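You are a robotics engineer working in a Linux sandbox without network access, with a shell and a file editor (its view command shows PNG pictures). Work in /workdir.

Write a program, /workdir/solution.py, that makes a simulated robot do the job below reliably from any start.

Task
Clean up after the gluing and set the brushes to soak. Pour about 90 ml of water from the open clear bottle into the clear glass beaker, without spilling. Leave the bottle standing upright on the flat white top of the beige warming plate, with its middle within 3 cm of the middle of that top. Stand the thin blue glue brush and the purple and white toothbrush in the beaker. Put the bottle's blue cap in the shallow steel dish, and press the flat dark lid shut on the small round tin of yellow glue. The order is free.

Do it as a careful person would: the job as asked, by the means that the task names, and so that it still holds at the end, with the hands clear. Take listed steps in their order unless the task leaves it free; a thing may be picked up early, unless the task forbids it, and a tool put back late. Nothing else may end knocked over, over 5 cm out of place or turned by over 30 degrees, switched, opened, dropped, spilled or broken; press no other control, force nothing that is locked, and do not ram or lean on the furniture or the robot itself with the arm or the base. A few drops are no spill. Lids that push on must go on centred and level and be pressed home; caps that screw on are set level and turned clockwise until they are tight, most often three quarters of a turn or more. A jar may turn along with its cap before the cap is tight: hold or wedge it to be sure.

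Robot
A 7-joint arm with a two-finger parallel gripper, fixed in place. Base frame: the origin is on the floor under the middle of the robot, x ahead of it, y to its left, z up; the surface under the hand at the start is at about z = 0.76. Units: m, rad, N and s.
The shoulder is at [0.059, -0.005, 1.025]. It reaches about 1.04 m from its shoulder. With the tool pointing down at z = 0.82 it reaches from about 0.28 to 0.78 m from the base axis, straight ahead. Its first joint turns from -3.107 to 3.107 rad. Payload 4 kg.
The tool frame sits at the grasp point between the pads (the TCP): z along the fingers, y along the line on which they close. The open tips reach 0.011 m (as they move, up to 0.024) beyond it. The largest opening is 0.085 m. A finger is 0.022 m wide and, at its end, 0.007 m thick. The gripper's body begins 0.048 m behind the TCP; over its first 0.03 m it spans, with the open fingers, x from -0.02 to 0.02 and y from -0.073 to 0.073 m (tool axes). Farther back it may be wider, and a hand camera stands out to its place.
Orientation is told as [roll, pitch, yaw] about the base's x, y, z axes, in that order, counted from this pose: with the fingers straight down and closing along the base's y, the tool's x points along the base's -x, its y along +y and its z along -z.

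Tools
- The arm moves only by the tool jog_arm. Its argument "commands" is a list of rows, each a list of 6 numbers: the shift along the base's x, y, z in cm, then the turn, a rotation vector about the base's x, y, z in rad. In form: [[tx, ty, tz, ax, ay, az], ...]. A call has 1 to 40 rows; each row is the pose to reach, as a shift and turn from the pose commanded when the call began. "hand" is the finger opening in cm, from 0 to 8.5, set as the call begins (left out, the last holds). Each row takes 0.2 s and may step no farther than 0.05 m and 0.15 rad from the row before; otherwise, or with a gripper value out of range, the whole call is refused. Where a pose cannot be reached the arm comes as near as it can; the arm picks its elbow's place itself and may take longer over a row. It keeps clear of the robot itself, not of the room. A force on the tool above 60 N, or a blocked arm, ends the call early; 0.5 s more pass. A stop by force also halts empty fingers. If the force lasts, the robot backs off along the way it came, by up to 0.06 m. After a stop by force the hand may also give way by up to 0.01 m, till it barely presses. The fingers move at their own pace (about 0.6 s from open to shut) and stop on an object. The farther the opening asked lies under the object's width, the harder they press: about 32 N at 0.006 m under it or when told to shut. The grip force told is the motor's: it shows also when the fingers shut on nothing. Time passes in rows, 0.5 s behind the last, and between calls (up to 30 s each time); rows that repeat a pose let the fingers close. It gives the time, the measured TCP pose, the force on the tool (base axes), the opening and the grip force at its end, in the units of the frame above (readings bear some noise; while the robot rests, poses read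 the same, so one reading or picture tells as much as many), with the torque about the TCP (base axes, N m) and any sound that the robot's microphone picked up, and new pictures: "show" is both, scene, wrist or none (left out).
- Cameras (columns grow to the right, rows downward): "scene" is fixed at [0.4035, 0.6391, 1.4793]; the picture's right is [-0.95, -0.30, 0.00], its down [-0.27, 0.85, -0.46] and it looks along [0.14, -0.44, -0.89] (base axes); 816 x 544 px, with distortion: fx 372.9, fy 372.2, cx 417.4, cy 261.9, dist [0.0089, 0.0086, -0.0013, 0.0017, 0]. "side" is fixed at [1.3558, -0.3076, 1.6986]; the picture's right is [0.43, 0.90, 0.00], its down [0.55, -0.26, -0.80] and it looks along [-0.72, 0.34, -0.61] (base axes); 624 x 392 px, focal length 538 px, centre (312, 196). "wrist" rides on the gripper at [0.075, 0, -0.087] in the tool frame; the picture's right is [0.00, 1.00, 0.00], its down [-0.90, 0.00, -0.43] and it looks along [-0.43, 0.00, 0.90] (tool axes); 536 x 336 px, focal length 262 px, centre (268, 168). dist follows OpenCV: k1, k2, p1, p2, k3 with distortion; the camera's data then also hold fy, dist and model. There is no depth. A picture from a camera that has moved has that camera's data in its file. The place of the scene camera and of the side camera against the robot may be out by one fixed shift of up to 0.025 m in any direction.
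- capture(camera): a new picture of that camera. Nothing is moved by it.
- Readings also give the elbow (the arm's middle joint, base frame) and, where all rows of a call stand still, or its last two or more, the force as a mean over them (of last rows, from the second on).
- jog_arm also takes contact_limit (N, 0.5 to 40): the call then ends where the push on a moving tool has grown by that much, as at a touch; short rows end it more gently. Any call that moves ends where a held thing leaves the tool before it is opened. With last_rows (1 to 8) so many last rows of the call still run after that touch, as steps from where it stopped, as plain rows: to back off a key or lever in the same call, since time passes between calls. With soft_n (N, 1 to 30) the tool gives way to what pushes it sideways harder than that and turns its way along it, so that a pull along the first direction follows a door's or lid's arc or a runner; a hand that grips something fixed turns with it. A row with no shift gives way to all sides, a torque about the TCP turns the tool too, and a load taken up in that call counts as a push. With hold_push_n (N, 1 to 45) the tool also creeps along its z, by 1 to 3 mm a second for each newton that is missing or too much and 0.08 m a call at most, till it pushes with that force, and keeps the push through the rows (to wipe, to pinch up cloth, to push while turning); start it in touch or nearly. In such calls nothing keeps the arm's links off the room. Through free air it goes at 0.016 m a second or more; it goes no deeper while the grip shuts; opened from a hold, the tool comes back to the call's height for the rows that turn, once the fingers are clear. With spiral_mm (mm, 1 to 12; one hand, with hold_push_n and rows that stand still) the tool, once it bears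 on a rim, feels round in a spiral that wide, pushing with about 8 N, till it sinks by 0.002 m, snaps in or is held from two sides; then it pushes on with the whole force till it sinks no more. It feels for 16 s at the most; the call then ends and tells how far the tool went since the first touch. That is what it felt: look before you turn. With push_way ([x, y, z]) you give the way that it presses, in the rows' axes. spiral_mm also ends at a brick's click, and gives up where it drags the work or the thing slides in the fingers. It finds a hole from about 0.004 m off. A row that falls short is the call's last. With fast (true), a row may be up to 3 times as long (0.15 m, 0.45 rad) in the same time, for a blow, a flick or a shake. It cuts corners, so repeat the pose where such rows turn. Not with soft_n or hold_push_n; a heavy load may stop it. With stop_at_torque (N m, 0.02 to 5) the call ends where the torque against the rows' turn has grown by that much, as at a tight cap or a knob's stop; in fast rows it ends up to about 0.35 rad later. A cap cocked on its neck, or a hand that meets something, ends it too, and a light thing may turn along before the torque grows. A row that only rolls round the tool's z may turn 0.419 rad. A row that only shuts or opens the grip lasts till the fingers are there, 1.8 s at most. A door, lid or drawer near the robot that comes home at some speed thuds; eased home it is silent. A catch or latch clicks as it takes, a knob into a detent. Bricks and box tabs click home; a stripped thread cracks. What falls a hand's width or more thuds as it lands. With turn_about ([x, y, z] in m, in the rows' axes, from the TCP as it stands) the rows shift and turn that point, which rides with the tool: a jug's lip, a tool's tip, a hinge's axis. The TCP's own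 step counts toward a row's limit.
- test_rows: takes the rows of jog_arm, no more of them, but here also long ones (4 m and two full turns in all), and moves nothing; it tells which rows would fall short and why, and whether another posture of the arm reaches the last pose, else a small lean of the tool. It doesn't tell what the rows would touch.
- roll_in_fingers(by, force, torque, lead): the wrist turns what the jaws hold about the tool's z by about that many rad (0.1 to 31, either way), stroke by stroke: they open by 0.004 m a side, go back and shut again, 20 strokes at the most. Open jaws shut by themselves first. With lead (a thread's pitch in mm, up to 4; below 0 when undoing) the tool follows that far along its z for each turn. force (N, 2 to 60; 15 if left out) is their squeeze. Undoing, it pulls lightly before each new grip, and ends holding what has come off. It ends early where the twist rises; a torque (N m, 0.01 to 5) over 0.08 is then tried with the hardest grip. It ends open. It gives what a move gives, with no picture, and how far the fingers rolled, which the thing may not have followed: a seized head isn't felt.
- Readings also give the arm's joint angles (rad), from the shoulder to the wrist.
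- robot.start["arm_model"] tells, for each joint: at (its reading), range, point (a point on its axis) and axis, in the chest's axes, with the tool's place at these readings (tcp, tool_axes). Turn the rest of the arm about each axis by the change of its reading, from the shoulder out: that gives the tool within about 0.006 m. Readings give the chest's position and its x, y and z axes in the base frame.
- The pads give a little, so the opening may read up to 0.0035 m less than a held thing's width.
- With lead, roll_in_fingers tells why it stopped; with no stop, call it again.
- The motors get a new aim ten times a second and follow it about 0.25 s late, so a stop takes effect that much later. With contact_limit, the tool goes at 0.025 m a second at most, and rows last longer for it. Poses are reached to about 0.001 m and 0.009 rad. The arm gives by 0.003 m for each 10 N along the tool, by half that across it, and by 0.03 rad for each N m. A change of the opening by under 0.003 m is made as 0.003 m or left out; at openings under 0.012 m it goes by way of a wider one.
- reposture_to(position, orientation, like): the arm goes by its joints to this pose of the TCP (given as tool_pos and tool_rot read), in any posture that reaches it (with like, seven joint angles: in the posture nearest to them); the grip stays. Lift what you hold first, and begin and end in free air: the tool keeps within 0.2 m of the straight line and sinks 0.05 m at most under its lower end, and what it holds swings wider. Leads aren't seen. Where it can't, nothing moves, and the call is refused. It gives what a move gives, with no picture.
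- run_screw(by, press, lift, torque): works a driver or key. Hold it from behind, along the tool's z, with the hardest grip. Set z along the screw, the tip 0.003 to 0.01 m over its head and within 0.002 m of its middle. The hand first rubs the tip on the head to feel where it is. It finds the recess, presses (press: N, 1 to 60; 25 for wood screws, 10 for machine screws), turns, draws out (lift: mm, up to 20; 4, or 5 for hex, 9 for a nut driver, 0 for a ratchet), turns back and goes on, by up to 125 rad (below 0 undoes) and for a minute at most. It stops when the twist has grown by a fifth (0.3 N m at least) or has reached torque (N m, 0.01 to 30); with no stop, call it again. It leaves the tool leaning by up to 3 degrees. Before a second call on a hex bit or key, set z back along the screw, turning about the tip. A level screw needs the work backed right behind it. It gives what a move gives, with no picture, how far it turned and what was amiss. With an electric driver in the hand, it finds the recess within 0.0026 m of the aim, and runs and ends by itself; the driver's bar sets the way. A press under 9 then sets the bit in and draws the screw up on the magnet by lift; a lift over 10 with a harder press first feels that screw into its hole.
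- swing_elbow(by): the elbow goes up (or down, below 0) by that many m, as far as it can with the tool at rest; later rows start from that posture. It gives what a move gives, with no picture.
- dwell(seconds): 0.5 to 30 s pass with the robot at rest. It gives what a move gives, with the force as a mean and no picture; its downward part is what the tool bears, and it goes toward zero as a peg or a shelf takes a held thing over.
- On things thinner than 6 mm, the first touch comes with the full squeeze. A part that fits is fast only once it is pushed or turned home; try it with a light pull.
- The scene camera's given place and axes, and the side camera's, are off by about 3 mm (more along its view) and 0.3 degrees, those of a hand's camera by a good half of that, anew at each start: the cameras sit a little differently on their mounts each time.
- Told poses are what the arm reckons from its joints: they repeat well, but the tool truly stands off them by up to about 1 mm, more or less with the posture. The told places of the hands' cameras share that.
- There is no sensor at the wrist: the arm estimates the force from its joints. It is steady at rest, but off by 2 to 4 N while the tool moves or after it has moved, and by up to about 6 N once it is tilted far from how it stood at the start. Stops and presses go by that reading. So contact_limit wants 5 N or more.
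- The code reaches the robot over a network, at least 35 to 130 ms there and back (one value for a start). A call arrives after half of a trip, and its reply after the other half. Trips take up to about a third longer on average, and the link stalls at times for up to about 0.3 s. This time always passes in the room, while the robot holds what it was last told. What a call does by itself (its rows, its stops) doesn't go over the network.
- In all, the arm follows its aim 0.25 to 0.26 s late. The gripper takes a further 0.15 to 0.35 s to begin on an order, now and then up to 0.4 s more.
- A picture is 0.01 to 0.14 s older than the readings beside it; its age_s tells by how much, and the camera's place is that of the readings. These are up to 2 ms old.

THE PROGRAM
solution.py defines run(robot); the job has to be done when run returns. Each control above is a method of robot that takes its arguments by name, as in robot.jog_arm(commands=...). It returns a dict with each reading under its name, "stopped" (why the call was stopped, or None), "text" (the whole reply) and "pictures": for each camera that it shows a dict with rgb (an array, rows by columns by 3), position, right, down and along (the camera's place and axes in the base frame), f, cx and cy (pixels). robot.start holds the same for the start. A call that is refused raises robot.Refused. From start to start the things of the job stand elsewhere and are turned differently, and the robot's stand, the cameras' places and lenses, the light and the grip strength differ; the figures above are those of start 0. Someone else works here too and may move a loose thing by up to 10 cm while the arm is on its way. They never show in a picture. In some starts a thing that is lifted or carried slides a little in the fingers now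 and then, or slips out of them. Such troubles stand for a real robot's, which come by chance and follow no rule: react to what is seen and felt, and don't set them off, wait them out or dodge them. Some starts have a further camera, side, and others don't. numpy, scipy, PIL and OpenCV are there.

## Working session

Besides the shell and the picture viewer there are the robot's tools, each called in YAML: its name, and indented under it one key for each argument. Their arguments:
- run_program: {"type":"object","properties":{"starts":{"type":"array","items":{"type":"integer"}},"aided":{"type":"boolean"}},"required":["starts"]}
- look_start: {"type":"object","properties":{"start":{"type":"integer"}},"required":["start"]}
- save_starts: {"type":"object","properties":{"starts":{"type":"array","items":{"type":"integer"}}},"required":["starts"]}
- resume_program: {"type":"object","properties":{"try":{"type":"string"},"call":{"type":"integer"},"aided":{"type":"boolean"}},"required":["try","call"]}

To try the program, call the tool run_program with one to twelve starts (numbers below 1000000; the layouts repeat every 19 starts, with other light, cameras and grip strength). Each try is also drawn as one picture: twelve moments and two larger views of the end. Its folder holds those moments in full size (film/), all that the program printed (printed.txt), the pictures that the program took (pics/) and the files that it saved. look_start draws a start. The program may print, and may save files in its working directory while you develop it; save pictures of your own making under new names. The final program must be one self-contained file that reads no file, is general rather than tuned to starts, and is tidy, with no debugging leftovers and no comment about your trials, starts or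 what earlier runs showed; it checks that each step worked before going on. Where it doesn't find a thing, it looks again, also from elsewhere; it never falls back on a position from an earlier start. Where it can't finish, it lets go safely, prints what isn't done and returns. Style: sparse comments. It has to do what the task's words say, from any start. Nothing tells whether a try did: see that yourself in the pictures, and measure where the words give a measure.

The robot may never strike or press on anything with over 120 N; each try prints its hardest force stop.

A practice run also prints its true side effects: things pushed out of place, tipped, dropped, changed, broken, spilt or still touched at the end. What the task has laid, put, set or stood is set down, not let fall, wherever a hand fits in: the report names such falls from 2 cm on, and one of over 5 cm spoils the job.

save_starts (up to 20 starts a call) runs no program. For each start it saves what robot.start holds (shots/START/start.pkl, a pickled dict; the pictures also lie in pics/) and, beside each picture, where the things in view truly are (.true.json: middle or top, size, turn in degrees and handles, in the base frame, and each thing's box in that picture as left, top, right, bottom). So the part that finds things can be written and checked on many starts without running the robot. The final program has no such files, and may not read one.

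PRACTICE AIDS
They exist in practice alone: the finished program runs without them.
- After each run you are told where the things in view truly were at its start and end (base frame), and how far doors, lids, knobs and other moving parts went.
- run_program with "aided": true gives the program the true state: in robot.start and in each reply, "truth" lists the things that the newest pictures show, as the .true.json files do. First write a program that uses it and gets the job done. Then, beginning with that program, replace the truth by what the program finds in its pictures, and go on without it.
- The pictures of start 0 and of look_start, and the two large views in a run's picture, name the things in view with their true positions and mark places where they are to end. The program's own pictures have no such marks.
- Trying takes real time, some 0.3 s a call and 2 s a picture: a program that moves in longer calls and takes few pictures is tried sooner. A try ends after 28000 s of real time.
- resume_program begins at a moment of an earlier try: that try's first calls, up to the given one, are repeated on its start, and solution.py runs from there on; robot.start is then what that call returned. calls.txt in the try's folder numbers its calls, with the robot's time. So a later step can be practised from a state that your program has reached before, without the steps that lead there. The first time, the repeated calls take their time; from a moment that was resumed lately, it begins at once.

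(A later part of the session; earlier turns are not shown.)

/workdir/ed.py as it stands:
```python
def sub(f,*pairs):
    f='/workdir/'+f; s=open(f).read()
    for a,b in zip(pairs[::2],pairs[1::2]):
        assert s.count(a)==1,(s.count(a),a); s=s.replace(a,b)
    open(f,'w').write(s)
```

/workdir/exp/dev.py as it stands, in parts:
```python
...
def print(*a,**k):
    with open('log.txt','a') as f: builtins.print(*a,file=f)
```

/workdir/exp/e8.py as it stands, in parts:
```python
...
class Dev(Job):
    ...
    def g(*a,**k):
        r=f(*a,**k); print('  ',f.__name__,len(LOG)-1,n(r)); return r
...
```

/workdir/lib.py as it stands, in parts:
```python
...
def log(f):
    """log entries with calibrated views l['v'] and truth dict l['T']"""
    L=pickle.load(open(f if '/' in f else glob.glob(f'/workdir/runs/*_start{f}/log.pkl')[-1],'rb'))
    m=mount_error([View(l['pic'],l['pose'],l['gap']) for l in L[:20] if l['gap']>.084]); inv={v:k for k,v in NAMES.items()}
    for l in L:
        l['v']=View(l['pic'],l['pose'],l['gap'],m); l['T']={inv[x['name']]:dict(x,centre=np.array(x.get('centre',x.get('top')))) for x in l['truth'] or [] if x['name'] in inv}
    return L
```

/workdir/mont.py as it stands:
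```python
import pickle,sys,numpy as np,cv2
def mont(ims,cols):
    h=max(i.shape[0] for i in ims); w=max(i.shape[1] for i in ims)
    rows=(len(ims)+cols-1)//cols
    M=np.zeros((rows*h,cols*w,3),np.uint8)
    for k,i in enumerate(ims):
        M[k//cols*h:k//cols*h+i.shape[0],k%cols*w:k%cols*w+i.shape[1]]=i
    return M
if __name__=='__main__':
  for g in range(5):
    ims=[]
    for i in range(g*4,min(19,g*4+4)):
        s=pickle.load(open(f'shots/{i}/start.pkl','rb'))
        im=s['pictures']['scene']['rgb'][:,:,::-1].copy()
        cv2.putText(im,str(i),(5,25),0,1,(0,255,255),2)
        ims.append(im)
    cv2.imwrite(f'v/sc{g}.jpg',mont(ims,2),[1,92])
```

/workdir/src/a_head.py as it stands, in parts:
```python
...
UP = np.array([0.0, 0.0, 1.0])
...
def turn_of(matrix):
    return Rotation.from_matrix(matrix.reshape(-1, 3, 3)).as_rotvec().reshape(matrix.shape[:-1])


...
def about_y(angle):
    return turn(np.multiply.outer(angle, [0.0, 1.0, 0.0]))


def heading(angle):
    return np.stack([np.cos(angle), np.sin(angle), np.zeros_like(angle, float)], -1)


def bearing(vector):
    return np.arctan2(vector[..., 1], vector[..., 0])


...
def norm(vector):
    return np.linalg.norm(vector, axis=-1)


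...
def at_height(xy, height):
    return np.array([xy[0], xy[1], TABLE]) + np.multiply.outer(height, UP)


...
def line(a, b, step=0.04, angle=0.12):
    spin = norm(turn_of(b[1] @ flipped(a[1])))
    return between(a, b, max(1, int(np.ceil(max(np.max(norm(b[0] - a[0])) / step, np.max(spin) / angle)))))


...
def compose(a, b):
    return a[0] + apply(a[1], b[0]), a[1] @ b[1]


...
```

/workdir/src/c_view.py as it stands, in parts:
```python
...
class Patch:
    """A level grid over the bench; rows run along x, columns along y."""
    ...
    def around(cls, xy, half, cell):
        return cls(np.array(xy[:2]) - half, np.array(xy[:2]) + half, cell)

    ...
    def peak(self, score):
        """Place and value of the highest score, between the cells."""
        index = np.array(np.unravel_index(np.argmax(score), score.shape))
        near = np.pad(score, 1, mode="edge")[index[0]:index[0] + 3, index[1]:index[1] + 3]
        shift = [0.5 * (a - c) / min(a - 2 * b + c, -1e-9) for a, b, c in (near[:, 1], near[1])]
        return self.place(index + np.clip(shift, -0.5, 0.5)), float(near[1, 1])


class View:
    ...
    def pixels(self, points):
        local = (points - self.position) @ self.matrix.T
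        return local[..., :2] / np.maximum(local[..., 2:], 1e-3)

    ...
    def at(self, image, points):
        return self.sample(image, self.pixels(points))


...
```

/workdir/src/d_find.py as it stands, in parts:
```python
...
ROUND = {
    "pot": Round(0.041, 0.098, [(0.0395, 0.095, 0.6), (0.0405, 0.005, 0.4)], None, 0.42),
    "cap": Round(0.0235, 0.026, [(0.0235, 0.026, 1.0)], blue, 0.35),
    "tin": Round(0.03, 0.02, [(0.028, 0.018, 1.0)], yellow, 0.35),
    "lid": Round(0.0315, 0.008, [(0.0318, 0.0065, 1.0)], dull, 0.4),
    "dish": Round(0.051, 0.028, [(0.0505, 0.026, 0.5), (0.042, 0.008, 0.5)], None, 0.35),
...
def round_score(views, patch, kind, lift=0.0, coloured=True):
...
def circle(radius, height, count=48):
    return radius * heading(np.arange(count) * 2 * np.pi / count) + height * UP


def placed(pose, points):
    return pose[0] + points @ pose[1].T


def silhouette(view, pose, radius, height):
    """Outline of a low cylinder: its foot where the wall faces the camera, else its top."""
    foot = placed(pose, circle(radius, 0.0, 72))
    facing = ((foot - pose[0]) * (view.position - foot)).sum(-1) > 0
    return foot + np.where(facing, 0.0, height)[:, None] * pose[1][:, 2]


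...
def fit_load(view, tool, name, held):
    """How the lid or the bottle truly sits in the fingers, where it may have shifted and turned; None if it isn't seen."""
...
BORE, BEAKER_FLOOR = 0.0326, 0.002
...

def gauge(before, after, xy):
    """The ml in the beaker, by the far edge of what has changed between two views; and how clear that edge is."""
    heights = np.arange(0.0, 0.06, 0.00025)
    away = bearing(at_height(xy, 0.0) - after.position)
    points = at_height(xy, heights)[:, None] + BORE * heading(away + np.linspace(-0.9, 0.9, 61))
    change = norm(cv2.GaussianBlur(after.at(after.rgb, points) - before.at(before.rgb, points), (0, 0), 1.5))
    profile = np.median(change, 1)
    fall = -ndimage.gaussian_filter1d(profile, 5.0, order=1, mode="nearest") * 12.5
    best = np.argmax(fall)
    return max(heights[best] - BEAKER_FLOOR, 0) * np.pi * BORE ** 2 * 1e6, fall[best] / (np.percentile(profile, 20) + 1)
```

```bash
cd /workdir && cat > t20.py <<'E'
from lib import *
from mont import mont
ims=[]
for s in sys.argv[1:]:
    L=log(s); b=next(l for l in L if l['tag'].startswith('confirm/pour')); 
    P=Patch.around(b['T']['beaker']['centre'],.05,.001); xy,_=P.peak(round_score([b['v']],P,ROUND['beaker']))
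    A=[l for l in L if l['tag']=='pour']; row=[]
    for l in [b]+A[:1]+A[1:][-1:]+A[1:-1][:1]:
        v=l['v']; c=np.round(v.pixels(at_height(xy,.035))).astype(int); g=gauge(b['v'],v,xy)
        pad=cv2.copyMakeBorder(v.rgb[...,::-1],100,100,100,100,0); im=pad[c[1]+100-55:c[1]+100+55,c[0]+100-80:c[0]+100+80]
        im=cv2.resize((255*(im/255)**.6).astype(np.uint8),None,fx=3,fy=3,interpolation=cv2.INTER_CUBIC)
        h=BEAKER_FLOOR+g[0]*1e-6/np.pi/BORE**2
        for q in v.pixels(at_height(xy,0.)+circle(BORE,h,24)): cv2.circle(im,tuple(np.round((q-c+[80,55]+.5)*3-.5).astype(int)),1,(0,255,0),-1)
        cv2.putText(im,f'{s} {g[0]:.0f} {g[1]:.1f}',(5,20),0,.6,(0,255,255),1); row.append(im)
    ims+=row+[row[0]*0]*(4-len(row))
cv2.imwrite('v/s.jpg',mont(ims,4),[1,93])
E
python3 t20.py 95 96 102 107
```

```text
(no output)
```

View /workdir/v/s.jpg

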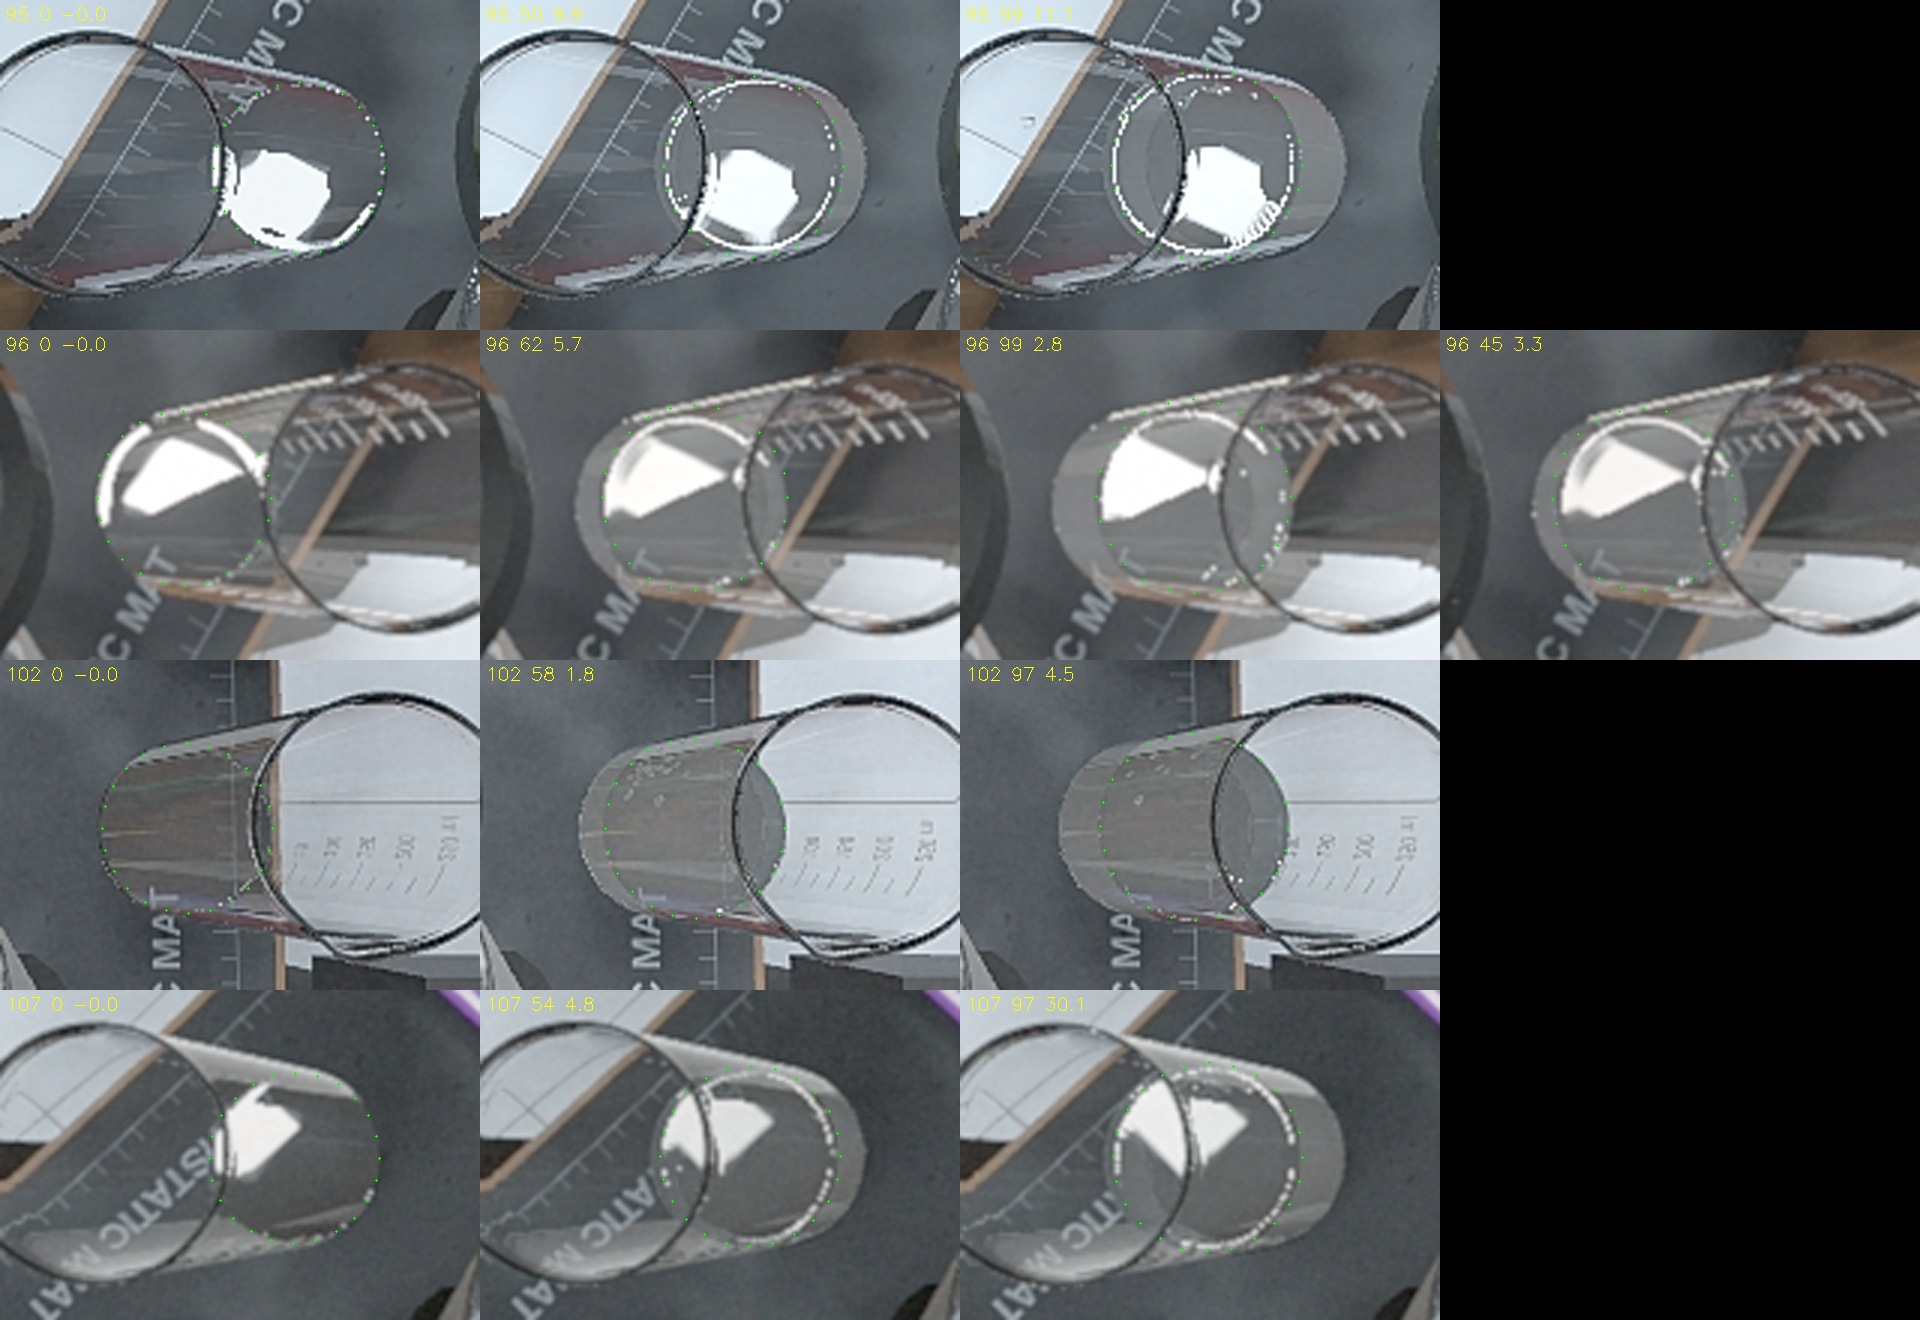

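```bash
cd /workdir && cat > t21.py <<'E'
from lib import *
from mont import mont
ims=[]
for s in sys.argv[1:]:
    L=log(s); b=next(l for l in L if l['tag'].startswith('confirm/pour')); 
    P=Patch.around(b['T']['beaker']['centre'],.05,.001); xy,_=P.peak(round_score([b['v']],P,ROUND['beaker']))
    A=[l for l in L if l['tag']=='pour']
    for l in A[:2]+A[2:][-1:]:
        v=l['v']; H=np.arange(-.01,.05,.00025); away=bearing(at_height(xy,0.)-v.position); row=[]
        for side in (0,np.pi):
            pts=at_height(xy,H)[:,None]+BORE*heading(away+side+np.linspace(-1,1,90))
            d=(v.at(v.rgb,pts)-b['v'].at(b['v'].rgb,pts)).mean(-1); row.append(np.clip(128+3*d,0,255))
        im=cv2.cvtColor(cv2.resize(np.hstack(row).astype(np.uint8),None,fx=2,fy=2),cv2.COLOR_GRAY2BGR)
        for ml in range(0,151,10):
            y=int(2*(BEAKER_FLOOR+ml*1e-6/np.pi/BORE**2+.01)/.00025); cv2.line(im,(175,y),(185,y),(0,255,0)); 
            if ml%50==0: cv2.putText(im,str(ml),(186,y+4),0,.4,(0,255,0))
        cv2.putText(im,s,(5,15),0,.5,(0,255,255)); ims.append(im)
cv2.imwrite('v/s.jpg',mont(ims,5),[1,93])
E
python3 t21.py 95 96 102 107
```

```text
(no output)
```

View /workdir/v/s.jpg

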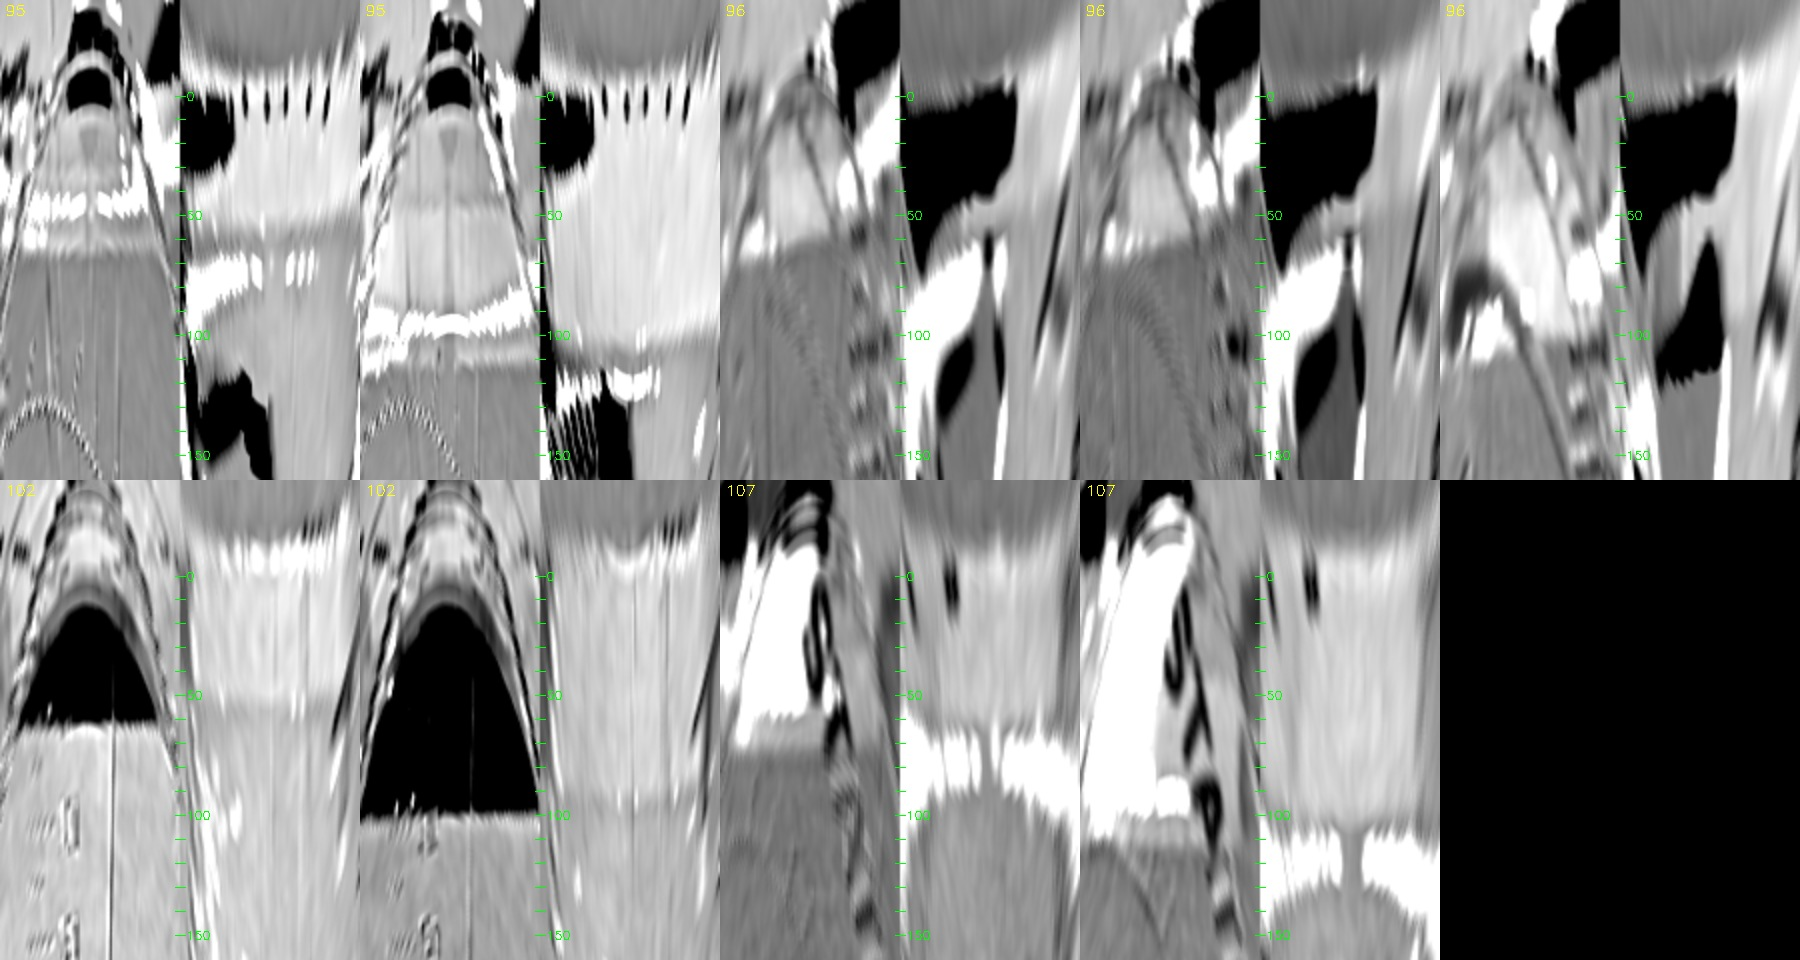

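```bash
cd /workdir && python3 - <<'E'
s=open('src/d_find.py').read(); i=s.index('def gauge(')
s=s[:i]+'''def gauge(before, after, xy, expected):
    """The ml in the beaker, by the near and the far edge of the surface that has come between two views."""
    amounts = np.arange(10.0, 170.0, 0.5)
    angles = bearing(at_height(xy, 0.0) - after.position) + np.add.outer([np.pi, 0.0], np.linspace(-0.8, 0.8, 61))
    points = at_height(xy, BEAKER_FLOOR + amounts * 1e-6 / (np.pi * BORE ** 2))[:, None, None] + (BORE + 0.0007) * heading(angles)
    gain = np.median((after.rgb + 5) / (before.rgb + 5), (0, 1))
    change = after.at(after.rgb, points) - gain * before.at(before.rgb, points)
    if np.percentile(norm(np.median(change[:, 0], 1)), 90) < 10:
        return 0.0
    steps = norm(ndimage.gaussian_filter(change, (3, 0, 4, 0), order=(1, 0, 0, 0), mode="nearest"))
    edges = ndimage.gaussian_filter1d(np.median(steps / (steps + 0.8), -1).sum(-1), 3)
    return float(amounts[np.argmax(edges - 0.2 * np.log1p(((amounts - expected) / 15) ** 2))])
'''
open('src/d_find.py','w').write(s)
E
cat > t22.py <<'E'
from lib import *
import matplotlib
E
cat > t22.py <<'E'
from lib import *
import inspect
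src=open('src/d_find.py').read(); src=src[src.index('def gauge('):].replace('    return float(amounts[','    global DBG; DBG=amounts,np.median(steps/(steps+.8),-1),edges,norm(np.median(change[:,0],1))\n    return float(amounts['); exec(src)
from mont import mont
ims=[]
for s in sys.argv[1:]:
    L=log(s); b=next(l for l in L if l['tag'].startswith('confirm/pour')); 
    P=Patch.around(b['T']['beaker']['centre'],.05,.001); xy,_=P.peak(round_score([b['v']],P,ROUND['beaker']))
    A=[l for l in L if l['tag']=='pour']
    for l,e in zip(A[:1]+A[1:][-1:],(62,92)):
        g=[gauge(b['v'],l['v'],xy,e+d) for d in (-25,-10,0,10,25)]; a,m,ed,band=DBG; print(s,g,np.percentile(band,90).round(1))
        im=np.zeros((210,330,3),np.uint8)
        for y,c in ((m[:,0],(255,80,80)),(m[:,1],(80,80,255)),(ed,(255,255,255))): cv2.polylines(im,[np.c_[a*2,205-100*y].astype(np.int32)],False,c)
        for x in range(0,170,10): cv2.line(im,(2*x,205),(2*x,200-8*(x%50==0)),(0,255,0))
        cv2.putText(im,f'{s} {g[2]}',(220,15),0,.5,(0,255,255)); ims.append(im)
cv2.imwrite('v/s.jpg',mont(ims,4),[1,93])
E
python3 t22.py 95 96 102 107
```

```text
95 [61.0, 61.0, 61.0, 61.5, 61.5] 47.9
95 [108.0, 108.0, 108.0, 108.0, 108.5] 48.3
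96 [46.5, 47.5, 58.5, 59.0, 59.0] 206.3
96 [67.5, 81.0, 94.0, 108.0, 108.5] 215.3
102 [57.0, 57.0, 57.5, 57.5, 57.5] 43.2
102 [95.0, 95.0, 95.5, 96.0, 96.0] 39.5
107 [71.0, 71.0, 71.0, 71.5, 72.0] 77.5
107 [111.5, 111.5, 111.0, 111.5, 111.5] 69.4
```

View /workdir/v/s.jpg

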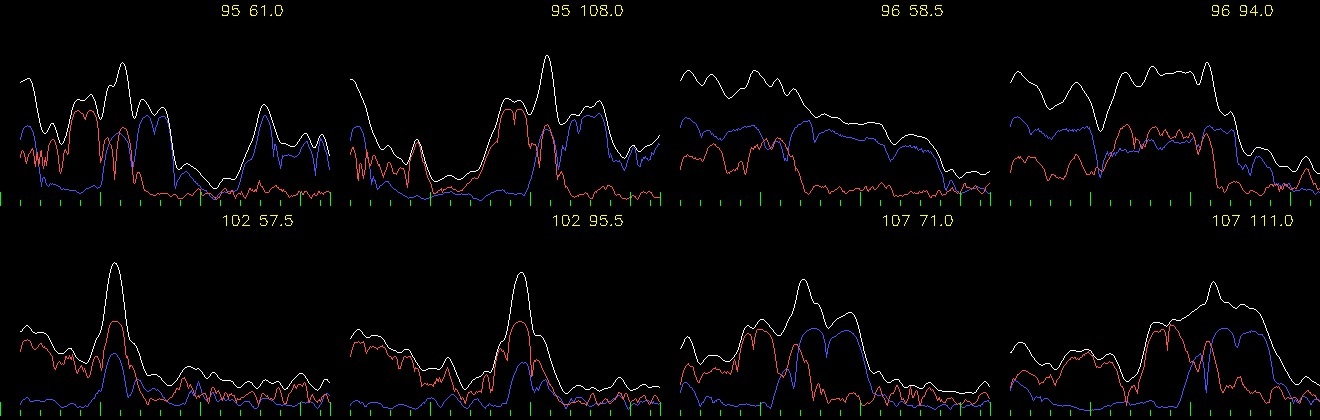

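```bash
cd /workdir && python3 - <<'E'
from ed import sub
sub('src/d_find.py','''    edges = ndimage.gaussian_filter1d(np.median(steps / (steps + 0.8), -1).sum(-1), 3)
    return float(amounts[np.argmax(edges - 0.2 * np.log1p(((amounts - expected) / 15) ** 2))])
''','''    near, far = ndimage.gaussian_filter1d(np.median(steps / (steps + 0.8), -1).T, 3)
    above = np.convolve(np.pad(far, (0, 55), mode="edge"), np.full(40, 1 / 40), "valid")[16:]
    return float(amounts[np.argmax(0.5 * near + far - 1.5 * above - 0.1 * np.log1p(((amounts - expected) / 15) ** 2))])
''')
sub('t22.py',"np.median(steps/(steps+.8),-1),edges,","np.c_[near,far],.5*near+far-1.5*above+.5,")
E
python3 t22.py 95 96 102 107
cat > t23.py <<'E'
from lib import *
rng=np.random.default_rng(0); name=sys.argv[1]; big=float(sys.argv[2])
for s in sys.argv[3:]:
    L=log(s); A=[(i,l) for i,l in enumerate(L) if l['load']==name and 'flowing' not in l['tag']]; held=A[0][1]['held']; c=UP*ROUND[name].height
    for i,l in A[:6]:
        if name=='lid': held=l['held']
        out=[]
        for k in range(5):
            spin=about_y(rng.normal()*.1*big*(k>0)); d=rng.normal(size=3)*[.005,0,.005]*big*(k>0)
            t0=time.time(); r=fit_load(l['v'],l['pose'],name,(spin@held[0]+d,spin@held[1]))
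            out.append('None' if r is None else '%s %.3f'%((1000*(placed(r,c)-placed(held,c))).round(1),turn_of(r[1]@held[1].T)[1]))
        T=l['T'].get(name); print(s,i,T and (1000*(T['centre']-placed(compose(l['pose'],held),c/2))@l['pose'][1]).round(1),'|',' '.join(out))
E
python3 t23.py bottle 1 95 96 102 107;  python3 t23.py lid .6 95 96 102 107
```

```text
95 [61.5, 61.5, 61.5, 62.0, 62.0] 47.9
95 [108.5, 108.5, 108.5, 108.5, 108.5] 48.3
96 [59.5, 59.5, 59.5, 60.0, 60.0] 206.3
96 [108.0, 108.0, 108.0, 108.0, 108.5] 215.3
102 [58.0, 58.0, 58.5, 58.5, 58.5] 43.2
102 [96.5, 96.5, 96.5, 96.5, 96.5] 39.5
107 [70.0, 70.0, 70.0, 70.5, 71.0] 77.5
107 [110.5, 110.5, 110.5, 110.5, 111.0] 69.4
95 22 [-0.3  0.3 -0.6] | [-0.2  0.9 -0.6] -0.005 [0.3 0.5 2.6] -0.086 None None None
95 23 [-0.6  0.7  0.3] | [ 0.1  0.8 -0.4] 0.003 [0.3 0.7 3.7] -0.047 [ 0.1  0.8 -0.4] 0.003 [ 0.1  0.8 -0.4] 0.002 None
95 24 [-0.6 -0.4  0. ] | [ 0.1  0.8 -0.3] -0.003 [-1.   0.   5.8] -0.003 [ 0.1  0.8 -0.3] -0.003 [-15.    0.8  12.8] -0.338 [ 0.1  0.8 -0.3] -0.003
95 53 [ 0.4  0.9 -0.7] | [ 0.6  1.  -0.8] 0.004 [-1.8 -0.5  3.3] 0.140 [-16.    0.4   0.9] 0.148 [-10.   -0.7 -12.1] 0.278 [-15.8   0.9  18.8] -0.411
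95 54 [-0.3  0.7  0.5] | [ 0.6  1.1 -0.4] -0.003 [-15.5   0.8  10.7] -0.264 [1.  0.7 3. ] -0.085 [-3.   0.9  8.7] -0.000 [1.1 0.7 2.9] -0.087
95 55 [-0.2  0.5 -1.3] | [ 0.4  0.9 -1. ] 0.003 [0.4 0.8 3.5] -0.058 [1.1 0.5 2.4] -0.096 [ 0.4  0.9 -1. ] 0.002 [0.7 0.8 3.5] -0.088
96 22 [-0.   0.1 -0. ] | [-0.5  0.3 -1.8] 0.000 [-0.5  0.3 -1.8] -0.000 [-0.5  0.3 -1.8] -0.000 [-0.5  0.3 -1.8] 0.000 [-0.5  0.3 -1.8] -0.000
96 23 [-0.5  0.3 -0.9] | [-0.2  0.4 -0.3] -0.073 [-0.8  0.4 -1.5] -0.002 [-0.8  0.4 -1.5] -0.002 [-0.8  0.4 -1.5] -0.001 [-1.4  0.3 -2.4] 0.067
96 24 [-0.5  0.4 -0.8] | [-0.6  0.2 -2. ] 0.003 [-0.6  0.2 -2. ] 0.003 [-0.6  0.2 -2. ] 0.004 [-2.   0.1 -4.4] 0.174 [-0.6  0.2 -2. ] 0.003
96 43 [-0.5 -0.  -0.9] | [ 0.1  0.6 -0.3] -0.075 None [-0.7  0.6 -1.5] 0.002 [-0.7  0.6 -1.5] 0.001 [-0.7  0.6 -1.5] 0.001
96 44 [-0.3 -0.2 -0.8] | [-0.6  0.2 -1.8] 0.005 [-0.6  0.2 -1.9] 0.005 None None [-0.6  0.2 -1.8] 0.005
96 45 [-0.3  0.6 -0.9] | [ 0.3  0.4 -0.8] -0.073 None [-0.4  0.4 -2. ] 0.003 None [-0.4  0.4 -2. ] 0.002
102 22 [ 1.  -0.1  1. ] | [ 0.4 -0.2  0.7] -0.002 [ 0.4 -0.2  0.7] -0.002 [ 0.4 -0.2  0.7] -0.003 [ 0.4 -0.2  0.7] -0.002 [ 0.4 -0.2  0.7] -0.003
102 23 [ 0.7 -0.5  1.3] | [ 0.5 -0.4  0.9] -0.002 [ 0.5 -0.4  0.9] -0.002 [ 0.5 -0.4  0.9] -0.002 [ 0.5 -0.4  0.9] -0.002 [ 0.5 -0.4  0.9] -0.002
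102 24 [1.  0.1 1.6] | [ 0.9 -0.1  1.1] -0.001 [ 0.8 -0.1  1.2] -0.000 [ 0.9 -0.1  1.2] -0.000 [ 0.9 -0.1  1.2] -0.001 [ 0.8 -0.1  1.2] -0.000
102 51 [ 1.2 -0.4  0.9] | [ 0.6 -0.4  0.7] -0.001 [ 0.6 -0.4  0.7] -0.001 [ 0.6 -0.4  0.7] -0.001 [ 0.6 -0.4  0.7] -0.001 [ 0.6 -0.4  0.7] -0.001
102 52 [ 1.  -0.   1.7] | [ 1.1 -0.4  0.7] -0.001 [ 1.1 -0.4  0.7] -0.001 [ 1.1 -0.4  0.7] -0.001 [ 1.1 -0.4  0.7] -0.001 [ 1.1 -0.4  0.7] -0.001
102 53 [ 1.5 -0.5  1.1] | [ 0.8 -0.3  1. ] 0.001 [ 0.8 -0.3  1. ] 0.001 [ 0.8 -0.3  1. ] 0.001 [ 0.8 -0.3  1. ] 0.001 [ 0.8 -0.3  1. ] 0.001
107 22 [1.4 0.5 2.1] | None [1.  0.4 2.3] -0.006 [1.  0.4 2.3] -0.006 [1.  0.4 2.3] -0.007 [1.  0.4 2.3] -0.006
107 23 [2.2 0.4 2.6] | [1.5 0.5 2.3] 0.001 [1.5 0.5 2.3] 0.001 [1.5 0.5 2.3] 0.001 [1.5 0.5 2.3] 0.001 [1.5 0.5 2.3] 0.001
107 24 [1.5 0.7 2.9] | [-1.1 -1.   7.3] 0.144 [1.5 0.6 2.5] -0.003 [1.6 1.  6.4] -0.071 [1.5 0.6 2.5] -0.003 None
107 53 [1.1 0.1 2.2] | [1.4 0.3 2.2] 0.003 [1.4 0.3 2.2] 0.003 [1.4 0.3 2.2] 0.003 [1.4 0.3 2.2] 0.003 None
107 54 [1.4 0.1 2.1] | [1.5 0.3 2.3] 0.001 [1.5 0.3 2.3] 0.001 [1.5 0.3 2.3] 0.001 [1.5 0.3 2.3] 0.001 [1.5 0.3 2.3] 0.001
107 55 [1.4 0.4 2.6] | [1.5 0.5 2.4] 0.003 [1.5 0.6 2.4] 0.004 [1.5 0.6 2.4] 0.004 [1.5 0.5 2.4] 0.004 [1.5 0.5 2.4] 0.003
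95 64 [0.8 0.6 0.7] | [ 0.5  0.2 -3.4] 0.100 [-0.   0.4  1.4] -0.094 [-0.1  0.4  1.5] -0.094 [ 1.   0.4 -1.8] -0.128 [-0.   0.4  1.4] -0.087
96 65 [ 0.8 -0.7  0.1] | [-0.1 -0.2  0.3] 0.002 [-0.  -0.2  0.3] 0.005 [-0.1 -0.2  0.4] -0.002 [-0.1 -0.2  0.4] -0.003 [-0.1 -0.2  0.5] -0.009
96 67 [-0.1 -1.   0.1] | [-0.3  0.4  0.5] 0.000 [-0.2  0.4  0.4] 0.006 [-0.3  0.4  0.5] 0.002 [-0.3  0.4  0.5] 0.001 [-0.2  0.4  0.4] 0.005
96 157 [ 0.1 -0.6  0.4] | [-0.3 -0.1  0.6] -0.005 [-0.3 -0.1  0.6] -0.004 [-0.3 -0.1  0.6] -0.003 [-0.3 -0.1  0.6] -0.004 [-0.3 -0.1  0.6] -0.008
96 159 [ 1.4 -0.3  1. ] | [0.6 0.  0.8] -0.012 [0.7 0.  1.3] -0.058 [2.1 0.  2.3] -0.282 [0.6 0.  1. ] -0.026 [0.6 0.1 1.2] -0.047
96 265 [ 0.2 -0.9  0.8] | [-0.1 -0.1  0.6] 0.000 [-0.2 -0.1  0.6] 0.004 [-0.2 -0.1  0.6] 0.002 [-0.1 -0.1  0.7] -0.002 [-0.2 -0.1  0.7] -0.002
96 267 [ 0.  -0.1  1.2] | [-0.2  0.2  0.8] -0.005 [-0.2  0.1  0.8] -0.005 [-0.2  0.2  0.8] -0.009 [-0.2  0.1  0.8] -0.008 [-0.2  0.1  0.8] -0.008
102 62 [-0.1  0.1 -0.7] | [-1.   0.3  0.2] -0.011 [-1.   0.3  0.2] -0.010 [-1.1  0.2  0.6] -0.029 [-1.1  0.2  0.6] -0.028 [-1.1  0.2  0.3] -0.013
107 64 [ 1.5 -0.2 -0. ] | [0.4 0.4 1.1] 0.002 [0.5 0.4 1.1] 0.003 [0.4 0.4 1.1] 0.004 [0.4 0.4 1.1] 0.003 [0.4 0.4 1.1] 0.001
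```

```bash
cd /workdir && cat > t24.py <<'E'
from lib import *
from mont import mont
ims=[]
for a in sys.argv[1:]:
    s,i=a.split(':'); l=log(s)[int(i)]; v=l['v']; name=l['load']; r=fit_load(v,l['pose'],name,l['held']) or l['held']
    im=cv2.resize((255*(v.rgb[...,::-1]/255)**.7).astype(np.uint8),None,fx=1.8,fy=1.8,interpolation=cv2.INTER_CUBIC)
    for h,c in ((l['held'],(0,0,255)),(r,(0,255,0))):
        p=compose(l['pose'],h); o=silhouette(v,p,*ROUND[name][:2]) if name=='lid' else placed(p,np.r_[circle(.0155,.136,72),circle(.0184,.136,72)])
        for q in v.pixels(o)[::2]: cv2.circle(im,tuple(np.round((q+.5)*1.8-.5).astype(int)),1,c,-1)
    ims.append(im)
cv2.imwrite('v/s.jpg',mont(ims,2),[1,93])
E
python3 t24.py 95:64 96:65 102:62 107:64
```

```text
(no output)
```

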